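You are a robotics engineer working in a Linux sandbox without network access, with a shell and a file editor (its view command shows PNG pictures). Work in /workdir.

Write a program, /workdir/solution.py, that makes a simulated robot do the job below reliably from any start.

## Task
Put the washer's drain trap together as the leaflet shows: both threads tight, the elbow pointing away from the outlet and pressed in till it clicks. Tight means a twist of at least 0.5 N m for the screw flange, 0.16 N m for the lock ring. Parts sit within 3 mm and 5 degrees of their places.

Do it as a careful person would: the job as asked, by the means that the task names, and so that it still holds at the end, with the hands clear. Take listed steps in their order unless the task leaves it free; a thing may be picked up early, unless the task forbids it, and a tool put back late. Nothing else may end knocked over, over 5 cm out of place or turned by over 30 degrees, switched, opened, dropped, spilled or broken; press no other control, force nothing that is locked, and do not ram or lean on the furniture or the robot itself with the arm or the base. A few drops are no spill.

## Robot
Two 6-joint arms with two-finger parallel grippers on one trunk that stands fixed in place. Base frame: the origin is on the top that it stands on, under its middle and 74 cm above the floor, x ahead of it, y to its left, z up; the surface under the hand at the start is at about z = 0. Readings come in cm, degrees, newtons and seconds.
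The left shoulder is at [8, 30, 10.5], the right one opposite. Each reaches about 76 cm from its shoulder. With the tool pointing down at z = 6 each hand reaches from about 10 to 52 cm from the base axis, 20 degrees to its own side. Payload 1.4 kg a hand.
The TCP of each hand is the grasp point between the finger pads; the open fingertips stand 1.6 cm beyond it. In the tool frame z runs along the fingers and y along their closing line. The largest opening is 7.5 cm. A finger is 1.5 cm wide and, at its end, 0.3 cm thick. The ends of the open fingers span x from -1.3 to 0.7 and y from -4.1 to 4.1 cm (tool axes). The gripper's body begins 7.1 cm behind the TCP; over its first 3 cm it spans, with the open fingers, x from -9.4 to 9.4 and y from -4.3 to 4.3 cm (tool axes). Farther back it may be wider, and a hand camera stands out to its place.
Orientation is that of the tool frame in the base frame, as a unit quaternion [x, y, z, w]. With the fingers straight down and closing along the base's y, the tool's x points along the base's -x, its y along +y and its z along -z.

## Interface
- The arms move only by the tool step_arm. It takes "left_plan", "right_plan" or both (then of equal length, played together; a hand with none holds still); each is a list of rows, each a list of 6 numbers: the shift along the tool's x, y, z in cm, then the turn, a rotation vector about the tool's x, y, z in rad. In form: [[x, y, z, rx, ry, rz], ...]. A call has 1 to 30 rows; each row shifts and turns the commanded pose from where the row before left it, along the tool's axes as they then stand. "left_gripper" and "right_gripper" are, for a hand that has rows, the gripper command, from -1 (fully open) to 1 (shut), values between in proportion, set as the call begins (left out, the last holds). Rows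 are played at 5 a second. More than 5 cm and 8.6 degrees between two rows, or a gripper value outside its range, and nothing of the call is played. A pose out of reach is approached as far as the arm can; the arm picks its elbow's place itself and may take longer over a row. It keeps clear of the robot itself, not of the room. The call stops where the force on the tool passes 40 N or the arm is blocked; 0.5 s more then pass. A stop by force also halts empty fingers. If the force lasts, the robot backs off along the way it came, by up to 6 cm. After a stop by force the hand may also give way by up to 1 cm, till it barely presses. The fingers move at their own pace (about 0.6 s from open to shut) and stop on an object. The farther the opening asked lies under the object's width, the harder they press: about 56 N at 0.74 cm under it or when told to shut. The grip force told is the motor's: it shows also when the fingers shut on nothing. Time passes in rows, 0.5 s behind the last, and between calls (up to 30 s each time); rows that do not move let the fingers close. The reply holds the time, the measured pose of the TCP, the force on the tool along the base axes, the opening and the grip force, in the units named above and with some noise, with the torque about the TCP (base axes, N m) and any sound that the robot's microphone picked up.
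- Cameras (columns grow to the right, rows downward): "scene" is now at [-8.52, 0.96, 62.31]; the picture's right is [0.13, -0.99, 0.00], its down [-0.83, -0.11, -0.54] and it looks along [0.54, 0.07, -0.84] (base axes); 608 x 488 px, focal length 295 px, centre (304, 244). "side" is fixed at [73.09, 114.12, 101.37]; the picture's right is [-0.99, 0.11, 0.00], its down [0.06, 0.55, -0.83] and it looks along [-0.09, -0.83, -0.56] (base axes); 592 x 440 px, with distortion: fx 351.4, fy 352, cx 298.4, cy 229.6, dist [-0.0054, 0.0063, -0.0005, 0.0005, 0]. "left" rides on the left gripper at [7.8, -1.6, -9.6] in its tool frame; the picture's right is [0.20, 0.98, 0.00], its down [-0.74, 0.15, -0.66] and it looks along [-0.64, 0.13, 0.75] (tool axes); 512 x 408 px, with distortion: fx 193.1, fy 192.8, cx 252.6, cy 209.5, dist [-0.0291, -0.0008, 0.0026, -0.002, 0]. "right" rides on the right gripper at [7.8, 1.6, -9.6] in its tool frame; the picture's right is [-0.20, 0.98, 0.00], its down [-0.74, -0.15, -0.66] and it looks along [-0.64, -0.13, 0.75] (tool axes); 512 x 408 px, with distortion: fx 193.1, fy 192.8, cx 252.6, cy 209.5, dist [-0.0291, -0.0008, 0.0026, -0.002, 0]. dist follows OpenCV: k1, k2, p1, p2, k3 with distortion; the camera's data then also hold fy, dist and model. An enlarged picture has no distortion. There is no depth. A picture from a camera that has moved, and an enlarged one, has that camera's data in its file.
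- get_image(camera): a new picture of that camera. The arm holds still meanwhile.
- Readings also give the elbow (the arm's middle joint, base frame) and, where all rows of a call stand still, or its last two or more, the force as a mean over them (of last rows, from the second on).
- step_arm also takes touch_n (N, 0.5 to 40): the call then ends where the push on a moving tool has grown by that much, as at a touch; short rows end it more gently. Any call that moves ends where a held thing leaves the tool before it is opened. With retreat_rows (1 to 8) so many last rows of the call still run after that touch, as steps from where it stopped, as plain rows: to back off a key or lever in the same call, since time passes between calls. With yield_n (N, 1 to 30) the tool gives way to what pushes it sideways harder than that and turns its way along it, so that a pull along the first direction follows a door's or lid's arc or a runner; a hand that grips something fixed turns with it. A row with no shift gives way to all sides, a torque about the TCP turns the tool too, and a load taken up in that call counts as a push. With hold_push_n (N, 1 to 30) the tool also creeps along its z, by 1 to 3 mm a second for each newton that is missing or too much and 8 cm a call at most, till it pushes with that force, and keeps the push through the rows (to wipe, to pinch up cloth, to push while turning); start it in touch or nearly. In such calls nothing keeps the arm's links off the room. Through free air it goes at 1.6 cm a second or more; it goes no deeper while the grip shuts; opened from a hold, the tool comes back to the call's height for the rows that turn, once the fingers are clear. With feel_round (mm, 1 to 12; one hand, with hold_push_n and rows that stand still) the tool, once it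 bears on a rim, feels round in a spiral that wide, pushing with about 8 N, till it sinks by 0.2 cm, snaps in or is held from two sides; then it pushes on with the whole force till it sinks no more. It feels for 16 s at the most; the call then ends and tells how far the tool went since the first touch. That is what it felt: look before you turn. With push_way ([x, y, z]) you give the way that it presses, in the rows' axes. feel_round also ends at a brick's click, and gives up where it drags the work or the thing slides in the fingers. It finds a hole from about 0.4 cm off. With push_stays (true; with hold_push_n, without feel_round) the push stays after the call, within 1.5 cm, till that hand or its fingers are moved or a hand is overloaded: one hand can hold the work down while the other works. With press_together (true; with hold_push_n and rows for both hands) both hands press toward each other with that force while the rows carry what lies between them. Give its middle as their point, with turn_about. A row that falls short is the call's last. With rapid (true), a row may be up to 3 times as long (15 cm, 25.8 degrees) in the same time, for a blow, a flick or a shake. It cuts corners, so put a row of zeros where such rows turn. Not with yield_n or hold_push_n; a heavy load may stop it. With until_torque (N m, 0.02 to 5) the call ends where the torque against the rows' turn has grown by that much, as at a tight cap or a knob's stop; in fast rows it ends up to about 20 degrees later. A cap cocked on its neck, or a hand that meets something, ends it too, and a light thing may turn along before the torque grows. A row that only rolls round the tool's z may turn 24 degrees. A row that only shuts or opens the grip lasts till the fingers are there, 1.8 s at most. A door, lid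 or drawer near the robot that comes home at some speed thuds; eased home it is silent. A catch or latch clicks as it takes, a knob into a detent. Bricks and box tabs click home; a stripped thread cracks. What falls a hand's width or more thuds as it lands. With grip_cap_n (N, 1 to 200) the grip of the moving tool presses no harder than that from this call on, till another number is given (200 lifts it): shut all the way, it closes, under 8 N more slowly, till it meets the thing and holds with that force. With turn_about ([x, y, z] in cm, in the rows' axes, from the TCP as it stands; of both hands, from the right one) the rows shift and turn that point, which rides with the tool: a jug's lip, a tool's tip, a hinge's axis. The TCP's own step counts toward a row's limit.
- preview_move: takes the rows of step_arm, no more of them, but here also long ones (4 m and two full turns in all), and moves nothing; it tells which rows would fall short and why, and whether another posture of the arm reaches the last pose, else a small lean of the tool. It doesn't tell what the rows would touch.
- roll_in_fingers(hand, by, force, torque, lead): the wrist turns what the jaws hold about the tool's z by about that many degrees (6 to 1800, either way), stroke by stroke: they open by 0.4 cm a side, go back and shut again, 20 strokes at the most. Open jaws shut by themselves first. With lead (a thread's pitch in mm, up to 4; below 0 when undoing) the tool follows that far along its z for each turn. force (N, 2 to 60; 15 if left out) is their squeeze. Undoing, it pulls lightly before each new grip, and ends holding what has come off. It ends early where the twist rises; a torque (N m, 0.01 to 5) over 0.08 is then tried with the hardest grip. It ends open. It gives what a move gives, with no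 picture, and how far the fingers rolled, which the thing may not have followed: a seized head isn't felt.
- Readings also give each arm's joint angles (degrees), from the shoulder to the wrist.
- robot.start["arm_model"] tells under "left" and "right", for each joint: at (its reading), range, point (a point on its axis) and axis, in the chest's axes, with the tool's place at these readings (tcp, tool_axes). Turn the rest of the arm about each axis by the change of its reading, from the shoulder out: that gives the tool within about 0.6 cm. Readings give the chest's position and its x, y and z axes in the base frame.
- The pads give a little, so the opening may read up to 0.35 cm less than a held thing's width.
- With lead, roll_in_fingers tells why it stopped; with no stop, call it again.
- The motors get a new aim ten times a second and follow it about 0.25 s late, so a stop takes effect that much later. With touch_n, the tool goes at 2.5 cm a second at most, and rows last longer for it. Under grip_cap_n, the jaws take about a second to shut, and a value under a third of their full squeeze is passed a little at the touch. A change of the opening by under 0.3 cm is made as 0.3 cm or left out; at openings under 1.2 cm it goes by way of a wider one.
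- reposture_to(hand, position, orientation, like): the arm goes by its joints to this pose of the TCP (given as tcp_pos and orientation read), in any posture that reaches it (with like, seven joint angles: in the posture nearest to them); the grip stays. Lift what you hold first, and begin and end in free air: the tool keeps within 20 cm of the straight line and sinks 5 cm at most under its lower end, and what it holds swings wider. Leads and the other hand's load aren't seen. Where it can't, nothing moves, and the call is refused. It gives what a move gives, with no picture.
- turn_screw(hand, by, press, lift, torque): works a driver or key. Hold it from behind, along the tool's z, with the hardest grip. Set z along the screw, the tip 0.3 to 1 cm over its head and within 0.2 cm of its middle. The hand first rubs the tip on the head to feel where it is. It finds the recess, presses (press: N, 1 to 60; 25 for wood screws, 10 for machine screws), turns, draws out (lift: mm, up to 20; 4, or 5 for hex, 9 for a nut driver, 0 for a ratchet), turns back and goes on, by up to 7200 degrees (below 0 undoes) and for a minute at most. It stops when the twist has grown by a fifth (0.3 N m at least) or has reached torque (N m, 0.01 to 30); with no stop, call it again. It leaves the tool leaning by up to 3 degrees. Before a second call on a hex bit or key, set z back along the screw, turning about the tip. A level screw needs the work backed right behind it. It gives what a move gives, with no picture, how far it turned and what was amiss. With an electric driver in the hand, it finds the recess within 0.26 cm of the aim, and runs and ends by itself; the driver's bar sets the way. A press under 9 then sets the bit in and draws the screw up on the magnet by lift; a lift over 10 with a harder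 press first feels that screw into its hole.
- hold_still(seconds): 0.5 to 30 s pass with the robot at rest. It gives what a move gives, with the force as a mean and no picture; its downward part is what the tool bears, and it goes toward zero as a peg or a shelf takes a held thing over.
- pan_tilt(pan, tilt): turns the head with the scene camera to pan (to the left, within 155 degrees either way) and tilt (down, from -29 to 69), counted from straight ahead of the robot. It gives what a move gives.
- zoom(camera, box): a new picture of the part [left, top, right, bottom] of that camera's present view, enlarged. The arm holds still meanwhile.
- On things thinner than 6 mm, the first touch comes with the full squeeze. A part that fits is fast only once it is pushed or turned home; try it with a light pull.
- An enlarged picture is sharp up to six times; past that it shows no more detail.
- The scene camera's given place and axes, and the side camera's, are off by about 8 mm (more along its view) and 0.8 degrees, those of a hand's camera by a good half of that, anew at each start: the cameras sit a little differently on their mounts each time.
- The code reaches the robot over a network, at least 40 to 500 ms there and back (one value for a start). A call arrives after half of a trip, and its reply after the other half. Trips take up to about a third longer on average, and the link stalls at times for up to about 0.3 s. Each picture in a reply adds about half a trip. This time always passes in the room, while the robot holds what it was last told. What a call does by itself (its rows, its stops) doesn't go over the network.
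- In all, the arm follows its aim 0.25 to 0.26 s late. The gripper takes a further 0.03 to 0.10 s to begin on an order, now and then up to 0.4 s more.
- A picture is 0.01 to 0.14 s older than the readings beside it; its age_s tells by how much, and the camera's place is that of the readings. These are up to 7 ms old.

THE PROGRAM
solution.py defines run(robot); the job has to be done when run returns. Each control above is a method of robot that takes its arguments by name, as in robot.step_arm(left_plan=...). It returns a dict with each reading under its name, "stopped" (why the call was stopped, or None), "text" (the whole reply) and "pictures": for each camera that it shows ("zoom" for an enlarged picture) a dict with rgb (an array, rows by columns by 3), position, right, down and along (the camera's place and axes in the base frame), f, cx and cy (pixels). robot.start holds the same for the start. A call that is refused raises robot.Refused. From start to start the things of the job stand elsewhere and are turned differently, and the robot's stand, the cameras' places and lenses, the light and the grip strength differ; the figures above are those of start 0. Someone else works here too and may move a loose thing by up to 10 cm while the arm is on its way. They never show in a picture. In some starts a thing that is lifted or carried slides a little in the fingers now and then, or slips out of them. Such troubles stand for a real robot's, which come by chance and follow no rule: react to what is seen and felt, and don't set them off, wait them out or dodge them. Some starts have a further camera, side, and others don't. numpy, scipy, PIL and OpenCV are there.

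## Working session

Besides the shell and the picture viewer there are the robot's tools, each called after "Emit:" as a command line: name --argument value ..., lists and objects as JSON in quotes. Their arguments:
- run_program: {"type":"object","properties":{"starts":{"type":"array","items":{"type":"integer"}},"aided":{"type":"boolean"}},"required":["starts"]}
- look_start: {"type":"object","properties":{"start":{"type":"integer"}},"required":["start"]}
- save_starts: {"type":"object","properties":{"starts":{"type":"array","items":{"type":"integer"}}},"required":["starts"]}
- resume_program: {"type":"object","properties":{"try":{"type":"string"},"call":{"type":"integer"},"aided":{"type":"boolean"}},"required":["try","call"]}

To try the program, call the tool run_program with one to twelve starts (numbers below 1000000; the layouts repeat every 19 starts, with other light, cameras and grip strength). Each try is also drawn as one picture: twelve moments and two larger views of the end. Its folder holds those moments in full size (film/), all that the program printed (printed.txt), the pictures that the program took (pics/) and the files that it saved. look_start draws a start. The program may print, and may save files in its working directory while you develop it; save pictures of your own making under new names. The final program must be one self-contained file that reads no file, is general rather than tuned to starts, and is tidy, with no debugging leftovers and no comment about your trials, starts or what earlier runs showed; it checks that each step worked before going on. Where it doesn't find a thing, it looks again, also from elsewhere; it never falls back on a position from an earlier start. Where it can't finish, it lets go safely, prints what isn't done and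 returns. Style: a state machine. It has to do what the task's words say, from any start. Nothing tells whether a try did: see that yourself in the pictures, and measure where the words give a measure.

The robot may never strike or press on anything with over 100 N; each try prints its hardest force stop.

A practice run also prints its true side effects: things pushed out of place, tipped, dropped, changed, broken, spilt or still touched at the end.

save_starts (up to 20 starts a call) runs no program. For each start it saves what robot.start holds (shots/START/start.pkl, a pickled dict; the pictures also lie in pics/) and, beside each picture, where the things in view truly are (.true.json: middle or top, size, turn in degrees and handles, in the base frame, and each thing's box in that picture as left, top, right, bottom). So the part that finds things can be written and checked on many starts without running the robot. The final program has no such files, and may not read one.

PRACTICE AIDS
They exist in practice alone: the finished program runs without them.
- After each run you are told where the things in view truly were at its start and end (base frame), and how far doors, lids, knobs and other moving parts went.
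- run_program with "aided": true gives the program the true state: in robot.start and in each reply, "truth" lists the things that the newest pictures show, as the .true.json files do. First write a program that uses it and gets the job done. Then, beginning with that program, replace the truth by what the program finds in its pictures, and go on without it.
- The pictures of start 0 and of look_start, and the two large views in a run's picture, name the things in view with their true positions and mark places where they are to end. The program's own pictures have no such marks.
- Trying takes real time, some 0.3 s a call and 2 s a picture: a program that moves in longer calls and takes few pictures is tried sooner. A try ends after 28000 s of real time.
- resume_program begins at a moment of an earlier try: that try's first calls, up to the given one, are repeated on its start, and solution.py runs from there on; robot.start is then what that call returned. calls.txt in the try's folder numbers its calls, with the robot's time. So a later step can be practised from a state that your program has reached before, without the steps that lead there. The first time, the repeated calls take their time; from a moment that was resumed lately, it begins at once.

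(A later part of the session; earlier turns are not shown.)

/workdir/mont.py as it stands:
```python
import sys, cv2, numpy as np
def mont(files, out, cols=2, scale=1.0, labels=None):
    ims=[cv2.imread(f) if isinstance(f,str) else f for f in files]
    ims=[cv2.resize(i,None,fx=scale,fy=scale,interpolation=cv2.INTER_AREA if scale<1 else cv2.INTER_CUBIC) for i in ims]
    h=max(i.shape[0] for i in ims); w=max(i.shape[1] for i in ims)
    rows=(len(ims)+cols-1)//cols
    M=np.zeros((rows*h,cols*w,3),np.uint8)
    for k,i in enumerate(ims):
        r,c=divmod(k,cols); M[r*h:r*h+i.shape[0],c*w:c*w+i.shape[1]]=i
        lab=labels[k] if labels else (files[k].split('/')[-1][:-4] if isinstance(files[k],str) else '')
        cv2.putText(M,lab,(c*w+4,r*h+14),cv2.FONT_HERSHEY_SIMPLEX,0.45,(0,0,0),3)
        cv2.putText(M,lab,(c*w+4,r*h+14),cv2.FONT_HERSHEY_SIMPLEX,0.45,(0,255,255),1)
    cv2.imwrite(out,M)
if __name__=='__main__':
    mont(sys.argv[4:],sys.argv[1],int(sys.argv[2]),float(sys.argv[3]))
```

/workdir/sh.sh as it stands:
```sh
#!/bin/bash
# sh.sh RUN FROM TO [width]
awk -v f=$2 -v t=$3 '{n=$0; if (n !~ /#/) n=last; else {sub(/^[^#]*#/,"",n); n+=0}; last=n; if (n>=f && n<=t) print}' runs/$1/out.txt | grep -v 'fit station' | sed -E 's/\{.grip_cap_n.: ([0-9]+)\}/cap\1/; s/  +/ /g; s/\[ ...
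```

Emit:
run_program --starts '[47,32,22,27,31,34,23,24,29,30,35,36]' --aided true

```text
start 47: the program ran to its end; ended at 595 s after 469 calls; force stops 0; side effects: none; picture: runs/040_start47/film.png
truly, at the start (base frame, cm): water seal cup middle [41.3, -8.2, 3.7], turned 158.0 degrees; flange gasket middle [40.0, 28.0, 2.4], turned -90.0 degrees; odour pipe middle [38.7, -18.4, 5.6], turned -153.0 degrees; rubber bush middle [13.5, 11.8, 1.1], turned 104.0 degrees; screw flange middle [23.9, -14.5, 3.3], turned -149.0 degrees; lock ring middle [20.1, 33.0, 2.4], turned -153.0 degrees; hose elbow middle [14.8, 2.6, 1.7], turned 170.0 degrees; yellow t-shirt middle [35.0, -48.1, 0.2], its own corners (two of the hem, then the upper outer ends) [[51.7, -25.0, 0.2], [18.4, -25.0, 0.2], [9.8, -59.6, 0.3], [60.2, -59.6, 0.3]], the middle of its top edge [35.0, -68.4, 0.2], 100% lying open; trap pot middle [36.5, 7.6, 5.5], turned -90.0 degrees; trap board middle [34.5, 7.0, 1.5], turned -90.0 degrees; trap leaflet middle [63.7, 7.8, 13.3], turned -86.0 degrees
truly, at the end (base frame, cm): water seal cup middle [42.1, -7.3, 3.8], turned 180.0 degrees; flange gasket middle [40.0, 27.9, 2.4], turned -90.0 degrees; odour pipe middle [37.9, -18.7, 5.6], turned -150.0 degrees; rubber bush middle [13.5, 11.8, 1.1], turned 104.0 degrees; screw flange middle [23.8, -14.5, 3.3], turned -149.0 degrees; lock ring middle [20.1, 33.0, 2.4], turned -153.0 degrees; hose elbow middle [14.8, 2.6, 1.7], turned 170.0 degrees; yellow t-shirt middle [35.0, -48.1, 0.2], its own corners (two of the hem, then the upper outer ends) [[51.7, -25.0, 0.2], [18.4, -25.0, 0.2], [9.8, -59.6, 0.3], [60.2, -59.6, 0.3]], the middle of its top edge [35.0, -68.4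, 0.2], 100% lying open; trap pot middle [36.4, 7.5, 5.5], turned -90.0 degrees; trap board middle [34.4, 7.0, 1.5], turned -90.0 degrees
Setback: the right hand lost what it held.
Setback: no way to take the cup.
Setback: no way to take the cup.
Setback: the fingers did not get round the cup.
Setback: the fingers did not get round the cup.
Setback: the fingers did not get round the cup.
Setback: the fingers did not get round the cup.
Setback: the fingers did not get round the cup.
Setback: the fingers did not get round the cup.
Setback: the fingers did not get round the cup.
Setback: the fingers did not get round the cup.
Setback: the fingers did not get round the cup.
Setback: the fingers did not get round the cup.
Setback: the fingers did not get round the cup.
Setback: the fingers did not get round the cup.
Setback: the fingers did not get round the cup.
Setback: the fingers did not get round the cup.
Not done: not built in: cup, gasket, flange, pipe, basket, lock ring, bush, elbow.

start 32: the program ran to its end; ended at 1445 s after 797 calls; force stops 0; side effects: none; picture: runs/040_start32/film.png
truly, at the start (base frame, cm): water seal cup middle [44.6, -26.9, 3.7], turned 116.0 degrees; flange gasket middle [40.0, 8.0, 2.4], turned -90.0 degrees; odour pipe middle [40.2, -35.1, 5.6], turned -168.0 degrees; lint basket middle [16.4, -0.5, 2.7], turned 43.0 degrees; rubber bush middle [22.7, -10.8, 2.0], turned 151.0 degrees; screw flange middle [19.8, -33.5, 3.1], turned -92.0 degrees; lock ring middle [29.4, 13.4, 2.6], turned 163.0 degrees; hose elbow middle [15.8, -19.9, 1.7], turned -99.0 degrees; trap pot middle [36.5, -12.4, 5.5], turned -90.0 degrees; trap board middle [34.5, -13.0, 1.5], turned -90.0 degrees; trap leaflet middle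 [60.5, -9.5, 13.3], turned -88.0 degrees; yellow t-shirt middle [35.0, -68.1, 0.2], its own corners (two of the hem, then the upper outer ends) [[51.7, -45.0, 0.2], [18.4, -45.0, 0.2], [9.8, -79.6, 0.3], [60.2, -79.6, 0.3]], the middle of its top edge [35.0, -88.4, 0.2], 100% lying open
truly, at the end (base frame, cm): water seal cup middle [36.4, -12.9, 6.3], turned 135.0 degrees; flange gasket middle [36.6, -13.0, 10.0], turned -140.0 degrees; odour pipe middle [36.5, -13.0, 10.0], turned -127.0 degrees; lint basket middle [36.5, -12.9, 13.7], turned 3.0 degrees; rubber bush middle [36.5, -13.0, 16.1], turned 140.0 degrees; screw flange middle [36.5, -13.0, 11.5], turned 29.0 degrees; lock ring middle [36.5, -13.0, 14.7], turned 75.0 degrees; hose elbow middle [36.6, -15.1, 18.2], turned -87.0 degrees; trap pot middle [36.5, -12.4, 5.5], turned -90.0 degrees; trap board middle [34.5, -13.0, 1.5], turned -90.0 degrees; yellow t-shirt middle [35.0, -68.1, 0.2], its own corners (two of the hem, then the upper outer ends) [[51.7, -45.0, 0.2], [18.4, -45.0, 0.2], [9.8, -79.6, 0.3], [60.2, -79.6, 0.3]], the middle of its top edge [35.0, -88.4, 0.2], 100% lying open
Setback: the right hand lost what it held.
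Setback: the left arm cannot get there.
Setback: no room for the fingers at the elbow.
Setback: the elbow sits badly in the fingers.
Setback: the elbow is not where it was.
The drain trap is put together.

start 22: the program ran to its end; ended at 1096 s after 726 calls; force stops 0; side effects: none; picture: runs/040_start22/film.png
truly, at the start (base frame, cm): water seal cup middle [44.7, -8.7, 3.7], turned 51.0 degrees; flange gasket middle [40.0, 28.0, 2.4], turned -90.0 degrees; odour pipe middle [32.4, -8.1, 5.6], turned 96.0 degrees; lint basket middle [15.8, 18.5, 1.8], turned -94.0 degrees; rubber bush middle [18.2, 8.7, 1.1], turned 106.0 degrees; screw flange middle [20.0, -15.7, 3.2], turned 116.0 degrees; lock ring middle [19.7, 34.7, 2.3], turned 161.0 degrees; hose elbow middle [15.2, -0.5, 1.7], turned 28.0 degrees; yellow t-shirt middle [35.0, -48.1, 0.2], its own corners (two of the hem, then the upper outer ends) [[51.7, -25.0, 0.2], [18.4, -25.0, 0.2], [9.8, -59.6, 0.3], [60.2, -59.6, 0.3]], the middle of its top edge [35.0, -68.4, 0.2], 100% lying open; trap pot middle [36.5, 7.6, 5.5], turned -90.0 degrees; trap board middle [34.5, 7.0, 1.5], turned -90.0 degrees; trap leaflet middle [61.7, 14.8, 13.3], turned -90.0 degrees
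truly, at the end (base frame, cm): water seal cup middle [36.7, 6.9, 6.3], turned 74.0 degrees; flange gasket middle [36.5, 7.0, 10.0], turned -45.0 degrees; odour pipe middle [36.6, 7.0, 10.0], turned 114.0 degrees; lint basket middle [36.6, 6.9, 13.7], turned 100.0 degrees; rubber bush middle [36.5, 7.0, 16.1], turned 131.0 degrees; screw flange middle [36.5, 7.0, 11.5], turned 163.0 degrees; lock ring middle [36.5, 7.0, 14.7], turned -25.0 degrees; hose elbow middle [36.6, 4.9, 18.2], turned -89.0 degrees; yellow t-shirt middle [35.0, -48.1, 0.2], its own corners (two of the hem, then the upper outer ends) [[51.7, -25.0, 0.2], [18.4, -25.0, 0.2], [9.8, -59.6, 0.3], [60.2, -59.6, 0.3]], the middle of its top edge [35.0, -68.4, 0.2], 100% lying open; trap pot middle [36.5, 7.6, 5.5], turned -91.0 degrees; trap board middle [34.5, 7.0, 1.5], turned -90.0 degrees
Setback: no room for the fingers at the lock ring.
The drain trap is put together.

start 27: the program ran to its end; ended at 1218 s after 781 calls; force stops 0; side effects: none; picture: runs/040_start27/film.png
truly, at the start (base frame, cm): water seal cup middle [45.8, -24.0, 3.7], turned 98.0 degrees; flange gasket middle [40.0, 18.0, 2.4], turned -90.0 degrees; odour pipe middle [32.9, -25.1, 5.6], turned 78.0 degrees; lint basket middle [10.3, 8.7, 2.7], turned 48.0 degrees; rubber bush middle [20.2, 0.6, 1.7], turned -112.0 degrees; screw flange middle [19.7, -26.3, 3.1], turned -156.0 degrees; lock ring middle [28.0, 23.7, 2.6], turned 41.0 degrees; hose elbow middle [24.5, -10.2, 3.9], turned -90.0 degrees; trap pot middle [36.5, -2.4, 5.5], turned -90.0 degrees; trap board middle [34.5, -3.0, 1.5], turned -90.0 degrees; yellow t-shirt middle [35.0, -58.1, 0.2], its own corners (two of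 the hem, then the upper outer ends) [[51.7, -35.0, 0.2], [18.4, -35.0, 0.2], [9.8, -69.6, 0.3], [60.2, -69.6, 0.3]], the middle of its top edge [35.0, -78.4, 0.2], 100% lying open; trap leaflet middle [61.5, 2.6, 13.3], turned -92.0 degrees
truly, at the end (base frame, cm): water seal cup middle [36.6, -3.0, 6.3], turned 127.0 degrees; flange gasket middle [36.7, -2.9, 10.0], turned -42.0 degrees; odour pipe middle [36.7, -3.0, 10.0], turned 119.0 degrees; rubber bush middle [36.6, -3.0, 16.1], turned 8.0 degrees; screw flange middle [36.6, -3.0, 11.5], turned -58.0 degrees; lock ring middle [36.6, -3.0, 14.7], turned -64.0 degrees; hose elbow middle [36.7, -5.1, 18.2], turned -88.0 degrees; yellow t-shirt middle [35.0, -58.1, 0.2], its own corners (two of the hem, then the upper outer ends) [[51.7, -35.0, 0.2], [18.4, -35.0, 0.2], [9.8, -69.6, 0.3], [60.2, -69.6, 0.3]], the middle of its top edge [35.0, -78.4, 0.2], 100% lying open
Setback: the elbow caught on its way in.
Setback: the elbow caught on its way in.
The drain trap is put together.

start 31: the program ran to its end; ended at 1679 s after 1007 calls; force stops 1, the hardest at 42 N; side effects: none; picture: runs/040_start31/film.png
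truly, at the start (base frame, cm): water seal cup middle [36.0, -21.2, 3.7], turned -75.0 degrees; flange gasket middle [35.0, 18.0, 2.4], turned -90.0 degrees; odour pipe middle [42.8, -30.2, 5.6], turned -32.0 degrees; lint basket middle [16.7, -0.1, 3.6], turned 34.0 degrees; rubber bush middle [7.8, 8.6, 1.1], turned -151.0 degrees; screw flange middle [23.5, -25.8, 3.3], turned -90.0 degrees; lock ring middle [15.0, 24.3, 2.4], turned -90.0 degrees; hose elbow middle [18.5, -13.1, 2.6], turned 141.0 degrees; trap pot middle [31.5, -2.4, 5.5], turned -90.0 degrees; trap board middle [29.5, -3.0, 1.5], turned -90.0 degrees; yellow t-shirt middle [30.0, -58.1, 0.2], its own corners (two of the hem, then the upper outer ends) [[46.7, -35.0, 0.2], [13.4, -35.0, 0.2], [4.8, -69.6, 0.3], [55.2, -69.6, 0.3]], the middle of its top edge [30.0, -78.4, 0.2], 100% lying open; trap leaflet middle [58.7, 0.7, 13.3], turned -85.0 degrees; clip-on peg middle [22.0, 32.2, -29.5], turned -180.0 degrees; clip-on peg middle [22.0, 36.0, -29.5], turned -180.0 degrees
truly, at the end (base frame, cm): water seal cup middle [31.4, -2.8, 6.3], turned -55.0 degrees; flange gasket middle [31.5, -3.0, 10.0], turned -67.0 degrees; odour pipe middle [31.4, -2.8, 10.0], turned 25.0 degrees; lint basket middle [31.3, -2.8, 13.7], turned 35.0 degrees; rubber bush middle [31.5, -2.9, 16.1], turned -156.0 degrees; screw flange middle [31.5, -2.9, 11.5], turned -32.0 degrees; lock ring middle [31.5, -2.9, 14.7], turned 97.0 degrees; hose elbow middle [31.5, -5.0, 18.2], turned -90.0 degrees; yellow t-shirt middle [30.0, -58.1, 0.2], its own corners (two of the hem, then the upper outer ends) [[46.7, -35.0, 0.2], [13.4, -35.0, 0.2], [4.8, -69.6, 0.3], [55.2, -69.6, 0.3]], the middle of its top edge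 [30.0, -78.4, 0.2], 100% lying open; trap pot middle [31.5, -2.3, 5.5], turned -90.0 degrees; trap board middle [29.5, -3.0, 1.5], turned -90.0 degrees
truly, parts that move: clip-on peg jaw turns from 0 (shut) to 30 (open) degrees: -0 at the start, -0 to -0 on the way, -0 at the end; clip-on peg jaw turns from 0 (shut) to 30 (open) degrees: -0 at the start, -0 to -0 on the way, -0 at the end; clip-on peg jaw turns from 0 (shut) to 30 (open) degrees: -0 at the start, -0 to -0 on the way, -0 at the end
Setback: the basket caught on its way in.
Setback: the basket caught on its way in.
Setback: the lock ring is not seen on the trap.
Setback: the lock ring is not in its place.
Setback: the elbow sits badly in the fingers.
Setback: the elbow caught on its way in.
Setback: the elbow caught on its way in.
Setback: the elbow caught on its way in.
Setback: the elbow caught on its way in.
Setback: the fingers did not get round the elbow.
Setback: the right arm was stopped.
The drain trap is put together.

start 34: the program ran to its end; ended at 1184 s after 750 calls; force stops 0; side effects: none; picture: runs/040_start34/film.png
truly, at the start (base frame, cm): water seal cup middle [42.5, -17.5, 3.7], turned -90.0 degrees; flange gasket middle [40.0, 18.0, 2.4], turned -90.0 degrees; odour pipe middle [47.0, -25.8, 5.6], turned 113.0 degrees; lint basket middle [12.1, 12.1, 2.7], turned 163.0 degrees; rubber bush middle [13.3, -1.6, 1.1], turned 34.0 degrees; screw flange middle [32.2, -21.5, 3.3], turned 177.0 degrees; lock ring middle [22.1, 17.6, 2.6], turned 155.0 degrees; hose elbow middle [19.5, -17.8, 2.3], turned -115.0 degrees; trap pot middle [36.5, -2.4, 5.5], turned -90.0 degrees; trap board middle [34.5, -3.0, 1.5], turned -90.0 degrees; yellow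 t-shirt middle [35.0, -58.1, 0.2], its own corners (two of the hem, then the upper outer ends) [[51.7, -35.0, 0.2], [18.4, -35.0, 0.2], [9.8, -69.6, 0.3], [60.2, -69.6, 0.3]], the middle of its top edge [35.0, -78.4, 0.2], 100% lying open; trap leaflet middle [65.6, -1.2, 13.3], turned -96.0 degrees; folded green t-shirt middle [65.9, 7.5, -14.4], turned 1.0 degrees; folded blue t-shirt middle [65.6, 7.3, -16.5], turned -1.0 degrees; clothes tray middle [65.6, 7.2, -16.7], turned -90.0 degrees
truly, at the end (base frame, cm): water seal cup middle [36.7, -2.8, 6.3], turned -71.0 degrees; flange gasket middle [36.6, -3.0, 10.0], turned -47.0 degrees; odour pipe middle [36.5, -2.8, 10.0], turned 152.0 degrees; lint basket middle [36.6, -2.7, 13.7], turned 121.0 degrees; rubber bush middle [36.6, -2.9, 16.1], turned -10.0 degrees; screw flange middle [36.6, -2.9, 11.5], turned -165.0 degrees; lock ring middle [36.6, -2.9, 14.7], turned 145.0 degrees; hose elbow middle [36.6, -5.0, 18.2], turned -89.0 degrees; yellow t-shirt middle [35.0, -58.1, 0.2], its own corners (two of the hem, then the upper outer ends) [[51.7, -35.0, 0.2], [18.4, -35.0, 0.2], [9.8, -69.6, 0.3], [60.2, -69.6, 0.3]], the middle of its top edge [35.0, -78.4, 0.2], 100% lying open
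Setback: the basket caught on its way in.
Setback: the basket caught on its way in.
Setback: the fingers did not take the elbow.
The drain trap is put together.

start 23: the program ran to its end; ended at 1209 s after 697 calls; force stops 0; side effects: none; picture: runs/040_start23/film.png
truly, at the start (base frame, cm): water seal cup middle [45.6, -21.8, 3.7], turned 144.0 degrees; flange gasket middle [40.0, 13.0, 2.4], turned -90.0 degrees; odour pipe middle [46.8, -30.3, 5.6], turned -95.0 degrees; lint basket middle [17.3, -4.3, 2.7], turned -130.0 degrees; rubber bush middle [21.4, 3.2, 2.0], turned 67.0 degrees; screw flange middle [25.3, -30.7, 3.3], turned -132.0 degrees; lock ring middle [19.8, 12.1, 2.4], turned 103.0 degrees; hose elbow middle [15.5, -15.3, 1.7], turned 100.0 degrees; trap pot middle [36.5, -7.4, 5.5], turned -90.0 degrees; trap board middle [34.5, -8.0, 1.5], turned -90.0 degrees; trap leaflet middle [62.2, -15.6, 13.3], turned -88.0 degrees; yellow t-shirt middle [35.0, -63.1, 0.2], its own corners (two of the hem, then the upper outer ends) [[51.7, -40.0, 0.2], [18.4, -40.0, 0.2], [9.8, -74.6, 0.3], [60.2, -74.6, 0.3]], the middle of its top edge [35.0, -83.4, 0.2], 100% lying open; clip-on peg middle [27.0, 31.0, -29.5], turned -180.0 degrees; clip-on peg middle [27.0, 27.2, -29.5], turned -180.0 degrees; clip-on peg middle [27.0, 34.8, -29.5], turned -180.0 degrees; clip-on peg middle [27.0, 23.4, -29.5], turned -180.0 degrees
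truly, at the end (base frame, cm): water seal cup middle [36.6, -8.1, 6.3], turned 113.0 degrees; flange gasket middle [36.5, -8.0, 10.0], turned -69.0 degrees; odour pipe middle [36.5, -8.1, 10.0], turned -58.0 degrees; lint basket middle [36.4, -8.2, 13.7], turned -159.0 degrees; rubber bush middle [36.5, -8.1, 16.1], turned 15.0 degrees; screw flange middle [36.5, -8.0, 11.5], turned -65.0 degrees; lock ring middle [36.5, -8.0, 14.7], turned -62.0 degrees; hose elbow middle [36.5, -10.1, 18.2], turned -90.0 degrees; yellow t-shirt middle [35.0, -63.1, 0.2], its own corners (two of the hem, then the upper outer ends) [[51.7, -40.0, 0.2], [18.4, -40.0, 0.2], [9.8, -74.6, 0.3], [60.2, -74.6, 0.3]], the middle of its top edge [35.0, -83.4, 0.2], 100% lying open; trap pot middle [36.5, -7.4, 5.5], turned -91.0 degrees; trap board middle [34.5, -8.0, 1.5], turned -90.0 degrees
truly, parts that move: clip-on peg jaw turns from 0 (shut) to 30 (open) degrees: -0 at the start, -0 to -0 on the way, -0 at the end; clip-on peg jaw turns from 0 (shut) to 30 (open) degrees: -0 at the start, -0 to -0 on the way, -0 at the end; clip-on peg jaw turns from 0 (shut) to 30 (open) degrees: -0 at the start, -0 to -0 on the way, -0 at the end
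Setback: no way to take the cup.
The drain trap is put together.

start 24: the program ran to its end; ended at 1085 s after 711 calls; force stops 0; side effects: none; picture: runs/040_start24/film.png
truly, at the start (base frame, cm): water seal cup middle [39.8, -15.1, 3.7], turned 97.0 degrees; flange gasket middle [40.0, 23.0, 2.4], turned -90.0 degrees; odour pipe middle [34.7, -23.4, 5.6], turned -24.0 degrees; lint basket middle [15.0, 6.5, 2.7], turned -61.0 degrees; rubber bush middle [13.2, 15.6, 1.1], turned 67.0 degrees; screw flange middle [21.5, -19.7, 3.3], turned -56.0 degrees; lock ring middle [24.6, 22.8, 2.6], turned -175.0 degrees; hose elbow middle [20.5, -4.4, 2.5], turned 107.0 degrees; yellow t-shirt middle [35.0, -53.1, 0.2], its own corners (two of the hem, then the upper outer ends) [[51.7, -30.0, 0.2], [18.4, -30.0, 0.2], [9.8, -64.6, 0.3], [60.2, -64.6, 0.3]], the middle of its top edge [35.0, -73.4, 0.2], 100% lying open; trap pot middle [36.5, 2.6, 5.5], turned -90.0 degrees; trap board middle [34.5, 2.0, 1.5], turned -90.0 degrees; trap leaflet middle [62.7, 8.8, 13.3], turned -91.0 degrees
truly, at the end (base frame, cm): water seal cup middle [36.6, 2.0, 6.3], turned 117.0 degrees; flange gasket middle [36.6, 2.0, 10.0], turned -48.0 degrees; odour pipe middle [36.6, 1.9, 10.0], turned 17.0 degrees; lint basket middle [36.6, 1.8, 13.7], turned -30.0 degrees; rubber bush middle [36.6, 2.0, 16.1], turned 46.0 degrees; screw flange middle [36.6, 2.0, 11.5], turned -10.0 degrees; lock ring middle [36.6, 2.0, 14.7], turned -160.0 degrees; hose elbow middle [36.6, -0.1, 18.2], turned -90.0 degrees; yellow t-shirt middle [35.0, -53.1, 0.2], its own corners (two of the hem, then the upper outer ends) [[51.7, -30.0, 0.2], [18.4, -30.0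, 0.2], [9.8, -64.6, 0.3], [60.2, -64.6, 0.3]], the middle of its top edge [35.0, -73.4, 0.2], 100% lying open; trap pot middle [36.6, 2.6, 5.5], turned -90.0 degrees
Setback: the elbow sits badly in the fingers.
The drain trap is put together.

start 29: the program ran to its end; ended at 1101 s after 662 calls; force stops 0; side effects: none; picture: runs/040_start29/film.png
truly, at the start (base frame, cm): water seal cup middle [40.3, -18.4, 3.7], turned -52.0 degrees; flange gasket middle [40.0, 18.0, 2.4], turned -90.0 degrees; odour pipe middle [38.7, -27.5, 5.6], turned -152.0 degrees; lint basket middle [14.6, -1.5, 2.7], turned -119.0 degrees; rubber bush middle [24.1, 10.9, 2.0], turned -23.0 degrees; screw flange middle [25.0, -25.3, 3.3], turned 171.0 degrees; lock ring middle [25.8, 24.0, 2.6], turned 81.0 degrees; hose elbow middle [15.9, -11.9, 1.7], turned -113.0 degrees; trap pot middle [36.5, -2.4, 5.5], turned -90.0 degrees; trap board middle [34.5, -3.0, 1.5], turned -90.0 degrees; yellow t-shirt middle [35.0, -58.1, 0.2], its own corners (two of the hem, then the upper outer ends) [[51.7, -35.0, 0.2], [18.4, -35.0, 0.2], [9.8, -69.6, 0.3], [60.2, -69.6, 0.3]], the middle of its top edge [35.0, -78.4, 0.2], 100% lying open; trap leaflet middle [62.2, 3.6, 13.3], turned -90.0 degrees; folded green t-shirt middle [65.9, 7.5, -14.4], turned 1.0 degrees; clothes tray middle [65.6, 7.2, -16.7], turned -90.0 degrees
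truly, at the end (base frame, cm): water seal cup middle [36.5, -3.0, 6.3], turned -43.0 degrees; flange gasket middle [36.5, -2.9, 10.0], turned -31.0 degrees; odour pipe middle [36.4, -2.9, 10.0], turned -133.0 degrees; lint basket middle [36.4, -2.9, 13.7], turned -158.0 degrees; rubber bush middle [36.5, -2.9, 16.1], turned -22.0 degrees; screw flange middle [36.5, -2.9, 11.5], turned -143.0 degrees; lock ring middle [36.5, -2.9, 14.7], turned -22.0 degrees; hose elbow middle [36.5, -5.0, 18.2], turned -89.0 degrees; yellow t-shirt middle [35.0, -58.1, 0.2], its own corners (two of the hem, then the upper outer ends) [[51.7, -35.0, 0.2], [18.4, -35.0, 0.2], [9.8, -69.6, 0.3], [60.2, -69.6, 0.3]], the middle of its top edge [35.0, -78.4, 0.2], 100% lying open
The drain trap is put together.

start 30: the program ran to its end; ended at 1087 s after 638 calls; force stops 0; side effects: none; picture: runs/040_start30/film.png
truly, at the start (base frame, cm): water seal cup middle [42.5, -17.5, 3.7], turned -90.0 degrees; flange gasket middle [40.0, 18.0, 2.4], turned -90.0 degrees; odour pipe middle [42.9, -27.4, 5.6], turned -82.0 degrees; lint basket middle [12.7, -3.0, 2.7], turned 107.0 degrees; rubber bush middle [24.5, 1.0, 2.0], turned -90.0 degrees; screw flange middle [29.7, -24.8, 3.3], turned -166.0 degrees; lock ring middle [24.9, 19.2, 2.6], turned -19.0 degrees; hose elbow middle [17.6, -12.1, 1.9], turned 175.0 degrees; trap pot middle [36.5, -2.4, 5.5], turned -90.0 degrees; trap board middle [34.5, -3.0, 1.5], turned -90.0 degrees; yellow t-shirt middle [35.0, -58.1, 0.2], its own corners (two of the hem, then the upper outer ends) [[51.7, -35.0, 0.2], [18.4, -35.0, 0.2], [9.8, -69.6, 0.3], [60.2, -69.6, 0.3]], the middle of its top edge [35.0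, -78.4, 0.2], 100% lying open; trap leaflet middle [64.2, -8.7, 13.3], turned -99.0 degrees
truly, at the end (base frame, cm): water seal cup middle [36.6, -3.0, 6.3], turned -70.0 degrees; flange gasket middle [36.5, -3.0, 10.0], turned -50.0 degrees; odour pipe middle [36.6, -2.9, 10.0], turned -42.0 degrees; lint basket middle [36.6, -3.0, 13.7], turned 65.0 degrees; rubber bush middle [36.6, -2.9, 16.1], turned -121.0 degrees; screw flange middle [36.6, -2.9, 11.5], turned -130.0 degrees; lock ring middle [36.6, -2.9, 14.7], turned -50.0 degrees; hose elbow middle [36.6, -5.0, 18.2], turned -90.0 degrees; yellow t-shirt middle [35.0, -58.1, 0.2], its own corners (two of the hem, then the upper outer ends) [[51.7, -35.0, 0.2], [18.4, -35.0, 0.2], [9.8, -69.6, 0.3], [60.2, -69.6, 0.3]], the middle of its top edge [35.0, -78.4, 0.2], 100% lying open; trap pot middle [36.6, -2.3, 5.5], turned -90.0 degrees; trap board middle [34.5, -2.9, 1.5], turned -90.0 degrees
The drain trap is put together.

start 35: the program ran to its end; ended at 1295 s after 826 calls; force stops 0; side effects: none; picture: runs/040_start35/film.png
truly, at the start (base frame, cm): water seal cup middle [40.0, -18.9, 3.7], turned 117.0 degrees; flange gasket middle [40.0, 18.0, 2.4], turned -90.0 degrees; odour pipe middle [37.6, -28.5, 5.6], turned -10.0 degrees; lint basket middle [17.6, 6.2, 2.7], turned 80.0 degrees; rubber bush middle [16.9, -1.7, 1.1], turned 70.0 degrees; screw flange middle [22.6, -25.9, 3.3], turned 47.0 degrees; lock ring middle [22.6, 16.9, 2.6], turned -89.0 degrees; hose elbow middle [17.3, -12.2, 1.7], turned -70.0 degrees; trap pot middle [36.5, -2.4, 5.5], turned -90.0 degrees; trap board middle [34.5, -3.0, 1.5], turned -90.0 degrees; yellow t-shirt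 middle [35.0, -58.1, 0.2], its own corners (two of the hem, then the upper outer ends) [[51.7, -35.0, 0.2], [18.4, -35.0, 0.2], [9.8, -69.6, 0.3], [60.2, -69.6, 0.3]], the middle of its top edge [35.0, -78.4, 0.2], 100% lying open; trap leaflet middle [63.6, 1.7, 13.3], turned -86.0 degrees
truly, at the end (base frame, cm): water seal cup middle [36.5, -2.8, 6.3], turned 136.0 degrees; flange gasket middle [36.4, -2.9, 10.0], turned -68.0 degrees; odour pipe middle [36.4, -3.0, 10.0], turned 28.0 degrees; rubber bush middle [36.5, -3.0, 16.1], turned 39.0 degrees; screw flange middle [36.4, -3.0, 11.5], turned 115.0 degrees; lock ring middle [36.4, -3.0, 14.7], turned -162.0 degrees; hose elbow middle [36.4, -5.1, 18.2], turned -90.0 degrees; yellow t-shirt middle [35.0, -58.1, 0.2], its own corners (two of the hem, then the upper outer ends) [[51.7, -35.0, 0.2], [18.4, -35.0, 0.2], [9.8, -69.6, 0.3], [60.2, -69.6, 0.3]], the middle of its top edge [35.0, -78.4, 0.2], 100% lying open; trap pot middle [36.4, -2.4, 5.5], turned -90.0 degrees; trap board middle [34.5, -3.0, 1.5], turned -90.0 degrees
Setback: the bush caught on its way in.
Setback: the bush caught on its way in.
Setback: the bush caught on its way in.
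Setback: the bush could not be lined up.
The drain trap is put together.

start 36: the program ran to its end; ended at 1051 s after 646 calls; force stops 0; side effects: none; picture: runs/040_start36/film.png
truly, at the start (base frame, cm): water seal cup middle [37.1, -30.6, 3.7], turned -72.0 degrees; flange gasket middle [40.0, 18.0, 2.4], turned -90.0 degrees; odour pipe middle [33.9, -19.7, 5.6], turned 139.0 degrees; lint basket middle [11.1, -2.1, 2.7], turned -83.0 degrees; rubber bush middle [12.4, 6.5, 1.1], turned 48.0 degrees; screw flange middle [21.3, -25.8, 3.3], turned 145.0 degrees; lock ring middle [21.9, 18.0, 2.6], turned -118.0 degrees; hose elbow middle [20.8, -11.1, 2.5], turned -20.0 degrees; trap pot middle [36.5, -2.4, 5.5], turned -90.0 degrees; trap board middle [34.5, -3.0, 1.5], turned -90.0 degrees; trap leaflet middle [61.5, -8.5, 13.3], turned -87.0 degrees; yellow t-shirt middle [35.0, -58.1, 0.2], its own corners (two of the hem, then the upper outer ends) [[51.7, -35.0, 0.2], [18.4, -35.0, 0.2], [9.8, -69.6, 0.3], [60.2, -69.6, 0.3]], the middle of its top edge [35.0, -78.4, 0.2], 100% lying open
truly, at the end (base frame, cm): water seal cup middle [36.7, -2.9, 6.3], turned -32.0 degrees; flange gasket middle [36.6, -2.9, 10.0], turned -70.0 degrees; odour pipe middle [36.6, -3.0, 10.0], turned 159.0 degrees; lint basket middle [36.5, -3.0, 13.7], turned 146.0 degrees; rubber bush middle [36.5, -2.9, 16.1], turned -52.0 degrees; screw flange middle [36.6, -2.9, 11.5], turned -153.0 degrees; lock ring middle [36.6, -2.9, 14.7], turned -170.0 degrees; hose elbow middle [36.6, -5.0, 18.2], turned -89.0 degrees; yellow t-shirt middle [35.0, -58.1, 0.2], its own corners (two of the hem, then the upper outer ends) [[51.7, -35.0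, 0.2], [18.4, -35.0, 0.2], [9.8, -69.6, 0.3], [60.2, -69.6, 0.3]], the middle of its top edge [35.0, -78.4, 0.2], 100% lying open; trap pot middle [36.6, -2.3, 5.5], turned -91.0 degrees
Setback: the right arm cannot reach.
Setback: no way to take the elbow.
The drain trap is put together.
```

```bash
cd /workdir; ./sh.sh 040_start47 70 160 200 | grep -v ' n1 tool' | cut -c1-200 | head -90
```

```text
 #70 fit flange v1 s0.62 e80 sh1.00 (-12.45 -21.55 0.89 t0.7@127 y-0) c[-12.47 -21.53 3.29] TRUE [-12.6 -21.5 3.3] t0 y-149.0
 #70 fit flange v1 s0.25 e-0 sh0.86 (-14.19 -20.13 5.92 t168.7@-96 y174) c[-14.24 -20.6 3.57] TRUE [-12.6 -21.5 3.3] t0 y-149.0
 #70 fit flange v1 s0.17 e-9 sh0.82 (-16.51 -21.36 5.38 t133.2@20 y111) c[-14.86 -20.76 3.74] TRUE [-12.6 -21.5 3.3] t0 y-149.0
 #71 l n3 tool(-19.37 -0.67 17.44 t157.5@-79 y-89) w7.50 g0 F[-1.4 3.4 -2.7] M[0.12 -0.05 -0.01] 
 #72 fit elbow v1 s0.25 e-0 sh1.00 (-18.74 -3.93 0.16 t17.8@117 y163) c[-21.17 -2.56 2.55] TRUE [-21.7 -4.4 1.7] t97 y170.0
 #72 fit elbow v1 s0.37 e12 sh1.00 (-19.86 -7.12 2.60 t93.3@86 y168) c[-21.78 -4.03 2.1 ] TRUE [-21.7 -4.4 1.7] t97 y170.0
 #72 fit elbow v1 s0.28 e3 sh1.00 (-23.28 -2.42 2.46 t106.9@-5 y-90) c[-20.66 -4.78 1.42] TRUE [-21.7 -4.4 1.7] t97 y170.0
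 #73 r n6 tool(2.21 -18.12 16.18 t162.1@25 y37) w7.50 g0 F[-3.6 -2.3 -4.3] M[0.04 -0.05 -0.07] 
 #74 fit cup v1 s0.64 e60 sh1.00 (4.76 -15.23 0.78 t0.4@17 y0) c[4.77 -15.23 3.58] TRUE [4.8 -15.2 3.7] t0 y158.0
 #74 fit cup v1 s0.45 e10 sh0.97 (2.31 -16.61 3.54 t88.5@28 y118) c[4.77 -15.28 3.61] TRUE [4.8 -15.2 3.7] t0 y158.0
 #74 fit cup v1 s0.80 e31 sh1.00 (4.78 -15.22 6.54 t179.7@-6 y168) c[4.8 -15.22 3.74] TRUE [4.8 -15.2 3.7] t0 y158.0
== #74 cup pick cpu31 wall220 t138
 #75 l n13 tool(-12.61 29.39 29.96 t132.9@19 y18) w7.50 g0 F[0.2 -1.5 -3.1] M[0.04 -0.09 0.02] 
 #76 r n1 open7.4 tool(2.06 -18.30 16.22 t162.6@26 y37) w7.50 g0 F[-4.5 -1. -2.3] M[0.01 -0.1 -0.08] 
 #77 preview right q[33. 17. 90. 45. 3. -2.] True
 #78 r n3 tool(4.00 -15.81 15.37 t154.5@30 y31) w7.50 g0 F[4.4 2.5 2.4] M[0.03 0.1 0. ] 
 #79 fit cup v1 s0.63 e65 sh1.00 (4.74 -15.17 0.81 t0.5@19 y0) c[4.76 -15.16 3.61] TRUE [4.8 -15.2 3.7] t0 y158.0
 #80 r n6 tool(4.13 -15.76 9.54 t153.6@30 y30) w7.50 g0 F[-0.1 -1.3 1. ] M[0. 0.08 -0.02] 
 #81 fit cup v1 s0.67 e61 sh0.98 (4.72 -15.16 0.85 t0.5@25 y0) c[4.74 -15.15 3.65] TRUE [4.8 -15.2 3.7] t0 y158.0
 #82 r n2 tool(4.10 -15.73 8.40 t153.6@30 y30) w7.50 g0 F[0.1 -1.4 2. ] M[-0.04 0.07 0.09] 
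 #84 r n3 tool(4.25 -15.45 7.32 t153.2@30 y30) w7.50 g0 F[0.8 -0.7 1.8] M[-0.03 0.09 0.04] 
 #86 r n4 open0.0 cap15 tool(4.24 -15.46 6.63 t153.8@30 y30) w5.70 g0 F[-1.4 -0.4 -0.2] M[0. -0.02 0. ] 
 #87 r n2 tool(4.24 -15.45 6.62 t153.8@30 y30) w5.62 g14 F[-1.7 -0.9 -0.1] M[0.02 -0.01 -0.02] 
 #88 r n6 tool(4.25 -15.44 9.82 t154.3@30 y30) w5.62 g13 F[-0.1 0.4 -2.8] M[0.02 -0.04 -0.01] 
 #89 fit cup v1 s0.62 e51 sh0.91 (4.56 -15.28 4.00 t1.3@35 y-0) c[4.61 -15.24 6.8 ] TRUE [4.6 -15.3 6.9] t1 y158.0
== #89 cup carry cpu32 wall248 t157
 #90 r n6 tool(5.25 -10.30 19.02 t148.0@34 y32) w5.66 g0 F[-5.1 -2.9 -2.7] M[0.13 -0.04 -0.03] 
PRINT Setback: the right hand lost what it held.
 at send:195 < send:20 < follow:229 < swing:238 < take:164 < travel:159 < carry:129
== #91 cup recover cpu32 wall255 t161
 #94 r n1 open1.9 tool(4.88 -9.91 18.84 t148.9@34 y30) w1.98 g0 F[-0.4 -0.3 -0.3] M[-0.06 0.01 -0.03] 
 #95 r n6 tool(4.86 -9.77 23.12 t147.7@34 y30) w1.98 g0 F[-5.2 -5.2 -4.4] M[0.05 -0.05 0.06] 
== #95 cup find_again cpu32 wall259 t166
 #96 r n13 tool(0.67 -11.00 19.87 t158.6@2 y-113) w1.98 g0 F[4.1 6. 2.7] M[0.11 0.01 -0.06] 
 #98 r n4 tool(4.73 -16.58 17.26 t162.1@53 y-0) w1.98 g0 F[5.1 3. 3.3] M[-0.06 0.05 -0.07] 
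 #99 fit cup v1 s0.27 e4 sh1.00 (5.49 -14.08 0.86 t1.8@-5 y-0) c[5.57 -14.09 3.66] TRUE [5.8 -14.2 3.8] t90 y-180.0
 #99 fit cup v1 s0.64 e20 sh1.00 (5.68 -16.93 3.68 t89.6@91 y-179) c[5.65 -14.13 3.7 ] TRUE [5.8 -14.2 3.8] t90 y-180.0
 #99 fit cup v1 s0.43 e9 sh0.95 (5.75 -13.74 6.43 t175.3@-128 y-77) c[5.61 -13.92 3.64] TRUE [5.8 -14.2 3.8] t90 y-180.0
== #99 cup pick cpu33 wall272 t171
PRINT Setback: no way to take the cup.
 at approach:240 < pick:112
== #99 cup recover cpu34 wall273 t171
 #101 r n1 open3.0 tool(4.65 -16.18 17.28 t161.1@58 y9) w2.98 g0 F[3.6 3.2 3.1] M[-0.05 0.1 -0.01] 
 #102 r n6 tool(3.94 -16.64 21.28 t160.5@57 y7) w2.98 g0 F[-4.2 -3.9 -5.4] M[0.06 -0.02 0.06] 
== #102 cup find_again cpu34 wall278 t177
 #103 r n4 tool(-2.15 -13.77 18.47 t168.4@19 y-90) w2.98 g0 F[2.9 4.5 3.8] M[-0.03 0.09 -0.03] 
 #105 r n7 tool(4.37 -15.49 15.82 t166.7@86 y84) w2.98 g0 F[-5.5 -2.9 -3. ] M[-0.02 -0.06 0.02] 
 #106 fit cup v1 s0.26 e1 sh1.00 (5.92 -14.06 0.91 t5.1@-167 y0) c[5.67 -14.12 3.7 ] TRUE [5.8 -14.2 3.8] t90 y-180.0
 #106 fit cup v1 s0.66 e21 sh1.00 (5.83 -16.94 3.68 t89.4@91 y-179) c[5.79 -14.14 3.72] TRUE [5.8 -14.2 3.8] t90 y-180.0
 #106 fit cup v1 s0.37 e6 sh0.95 (4.73 -14.53 6.84 t160.1@12 y-67) c[5.66 -14.33 4.21] TRUE [5.8 -14.2 3.8] t90 y-180.0
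== #106 cup pick cpu36 wall291 t181
PRINT Setback: no way to take the cup.
 at approach:240 < pick:112
== #106 cup recover cpu36 wall292 t181
 #108 r n1 open4.0 tool(4.06 -15.42 15.84 t166.3@90 y92) w3.98 g0 F[-2.9 -1.8 -2.8] M[0.01 -0.02 0. ] 
 #109 r n6 tool(4.00 -19.02 17.46 t166.6@91 y96) w3.98 g0 F[5.3 3.4 2.5] M[-0.01 -0.07 -0.06] 
== #109 cup find_again cpu36 wall297 t187
 #110 r n7 tool(-0.61 -16.11 16.93 t163.9@26 y-76) w3.98 g0 F[3.6 4.1 2.5] M[-0.01 0.12 0. ] 
 #112 r n15 tool(5.77 -18.01 16.85 t165.5@43 y59) w3.98 g0 F[-5.2 -2. -3. ] M[-0.01 -0.07 0.03] 
 #113 fit cup v1 s0.19 e-10 sh1.00 (5.98 -14.34 1.93 t18.9@-169 y-68) c[5.09 -14.52 4.58] TRUE [5.8 -14.2 3.8] t90 y-180.0
 #113 fit cup v1 s0.64 e43 sh1.00 (5.73 -11.47 3.78 t89.7@-90 y0) c[5.76 -14.27 3.79] TRUE [5.8 -14.2 3.8] t90 y-180.0
 #113 fit cup v1 s0.32 e3 sh0.92 (4.63 -14.65 7.04 t160.6@10 y-70) c[5.54 -14.48 4.4 ] TRUE [5.8 -14.2 3.8] t90 y-180.0
== #113 cup pick cpu38 wall308 t194
 #114 r n1 open7.4 tool(5.63 -17.85 16.87 t165.6@45 y64) w7.38 g0 F[-7.4 -2.2 -4. ] M[-0.01 -0.07 0.02] 
 #115 preview right q[23. 37. 63. 86. -5. 108.] True
 #116 r n16 tool(6.66 -16.34 9.12 t170.3@165 y57) w7.38 g0 F[0.5 0.1 1.1] M[-0.03 -0.05 0.08] 
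 #117 fit cup v1 s0.63 e22 sh1.00 (5.41 -11.49 3.75 t89.8@-89 y1) c[5.44 -14.29 3.77] TRUE [5.8 -14.2 3.8] t90 y-180.0
 #118 r n2 tool(6.22 -16.50 7.39 t169.2@168 y65) w7.38 g0 F[7.3 3.2 0.3] M[-0.12 0.02 0.04] 
 #119 fit cup v1 s0.63 e22 sh1.00 (5.40 -11.49 3.71 t89.8@-89 y1) c[5.43 -14.29 3.72] TRUE [5.8 -14.2 3.8] t90 y-180.0
 #120 r n2 tool(6.01 -16.29 6.08 t169.2@165 y61) w7.38 g0 F[7.1 1.9 0.3] M[0.02 0.07 0.08] 
 #122 r n3 tool(5.90 -16.17 5.69 t169.9@163 y55) w7.38 g0 F[7.7 2.4 2.4] M[-0.2 0.21 0.07] 
PRINT Setback: the fingers did not get round the cup.
 at seize:255 < pick:114
== #130 cup recover cpu38 wall341 t213
 #132 r n1 open7.5 tool(5.75 -16.25 5.58 t169.9@165 y61) w7.38 g0 F[2.9 0.9 2.1] M[-0.11 0.12 0.02] 
 #133 r n6 tool(6.49 -16.44 9.65 t170.2@163 y56) w7.38 g0 F[-8. -2.7 -2.6] M[0.07 -0.06 -0.08] 
== #133 cup find_again cpu38 wall349 t216
 #134 r n2 tool(6.15 -16.60 15.47 t174.0@107 y-57) w7.38 g0 F[-1. 0.3 -1.2] M[0.03 -0.03 0. ] 
 #135 r n4 tool(1.07 -16.43 17.39 t166.4@33 y134) w7.38 g0 F[5. 1.2 2.4] M[0.03 0.07 -0.02] 
 #137 r n7 tool(3.88 -16.00 16.96 t157.1@16 y56) w7.38 g0 F[-5.2 -3.7 -3.8] M[0. 0.12 -0.01] 
 #138 fit cup v1 s0.17 e-10 sh1.00 (3.07 -14.38 1.79 t20.3@1 y90) c[4.04 -14.37 4.42] TRUE [5.8 -14.2 3.8] t90 y180.0
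 #138 fit cup v1 s0.86 e29 sh1.00 (5.61 -11.49 3.69 t89.8@-90 y0) c[5.61 -14.29 3.7 ] TRUE [5.8 -14.2 3.8] t90 y180.0
 #138 fit cup v1 s0.22 e-2 sh1.00 (5.67 -14.38 7.13 t163.1@178 y86) c[4.85 -14.35 4.45] TRUE [5.8 -14.2 3.8] t90 y180.0
== #138 cup pick cpu40 wall360 t222
 #139 r n1 open7.4 tool(3.96 -16.05 16.96 t156.9@16 y54) w7.38 g0 F[-4.5 -3.1 -2. ] M[0.02 0.1 -0.05] 
 #140 preview right q[23. 37. 64. 85. -5. 108.] True
 #141 r n11 tool(6.44 -16.41 8.84 t170.5@165 y59) w7.38 g0 F[-8.1 -2.8 -2. ] M[-0.04 -0.08 0.07] 
 #142 fit cup v1 s0.64 e22 sh1.00 (5.33 -11.52 3.69 t89.8@-89 y1) c[5.36 -14.32 3.7 ] TRUE [5.8 -14.2 3.8] t90 y180.0
 #143 r n2 tool(6.24 -16.41 7.33 t169.5@167 y63) w7.38 g0 F[8.2 3.9 0.9] M[-0.07 0.01 0.01] 
 #144 fit cup v1 s0.63 e22 sh1.00 (5.37 -11.53 3.67 t89.8@-89 y1) c[5.4 -14.33 3.68] TRUE [5.8 -14.2 3.8] t90 y180.0
```

```bash
cd /workdir && ls runs/040_start47/dbg | sed -n '1,200p' | grep -E '^01(17|19|38)' ; python mont.py tmp/m.png 3 0.9 runs/040_start47/dbg/0117*.jpg runs/040_start47/dbg/0119*.jpg $(ls runs/040_start47/dbg/0138*.jpg | sed -n 2p) $(ls runs/040_start47/film/* | sed -n '6p;9p'); ./sh.sh 040_start47 120 130 150
```

```text
0117_035_cup_0.jpg
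0119_036_cup_0.jpg
0138_037_cup_0.jpg
0138_038_cup_0.jpg
0138_039_cup_0.jpg
 #120 r n2 tool(6.01 -16.29 6.08 t169.2@165 y61) w7.38 g0 F[7.1 1.9 0.3] M[0.02 0.07 0.08] 
 #121 r n1 tool(5.88 -16.35 6.29 t169.4@165 y59) w7.38 g0 F[6.7 3.3 1.7] M[0.01 0.03 0.03] 
 #122 r n3 tool(5.90 -16.17 5.69 t169.9@163 y55) w7.38 g0 F[7.7 2.4 2.4] M[-0.2 0.21 0.07] 
 #123 r n1 tool(5.88 -16.15 5.79 t170.0@163 y55) w7.38 g0 F[3.4 2.1 7. ] M[-0.44 0.26 0.11] 
 #124 r n1 tool(5.79 -16.19 5.75 t169.9@163 y55) w7.38 g0 F[1.9 1.7 8.9] M[-0.58 0.31 0.13] 
 #125 r n1 tool(5.83 -16.18 5.74 t169.9@163 y56) w7.38 g0 F[-0.4 1. 10.5] M[-0.79 0.45 0.16] 
 #126 r n1 tool(5.82 -16.18 5.75 t169.9@163 y56) w7.38 g0 F[1.1 0.9 12.4] M[-0.88 0.55 0.15] 
 #127 r n1 tool(5.80 -16.19 5.74 t169.9@163 y56) w7.38 g0 F[2.3 1.6 13.5] M[-0.99 0.65 0.16] 
 #128 r n1 tool(5.79 -16.19 5.74 t169.8@163 y56) w7.38 g0 F[1.5 0.6 12.8] M[-0.97 0.6 0.16] 
 #129 r n1 tool(5.78 -16.19 5.74 t169.8@163 y57) w7.38 g0 F[3.1 1.4 14.1] M[-1.1 0.74 0.17] 
 #130 r n1 tool(5.80 -16.22 5.72 t169.9@164 y57) w7.38 g0 F[4. 2.8 16. ] M[-1.08 0.75 0.11] 
PRINT Setback: the fingers did not get round the cup.
 at seize:255 < pick:114
== #130 cup recover cpu38 wall341 t213
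```

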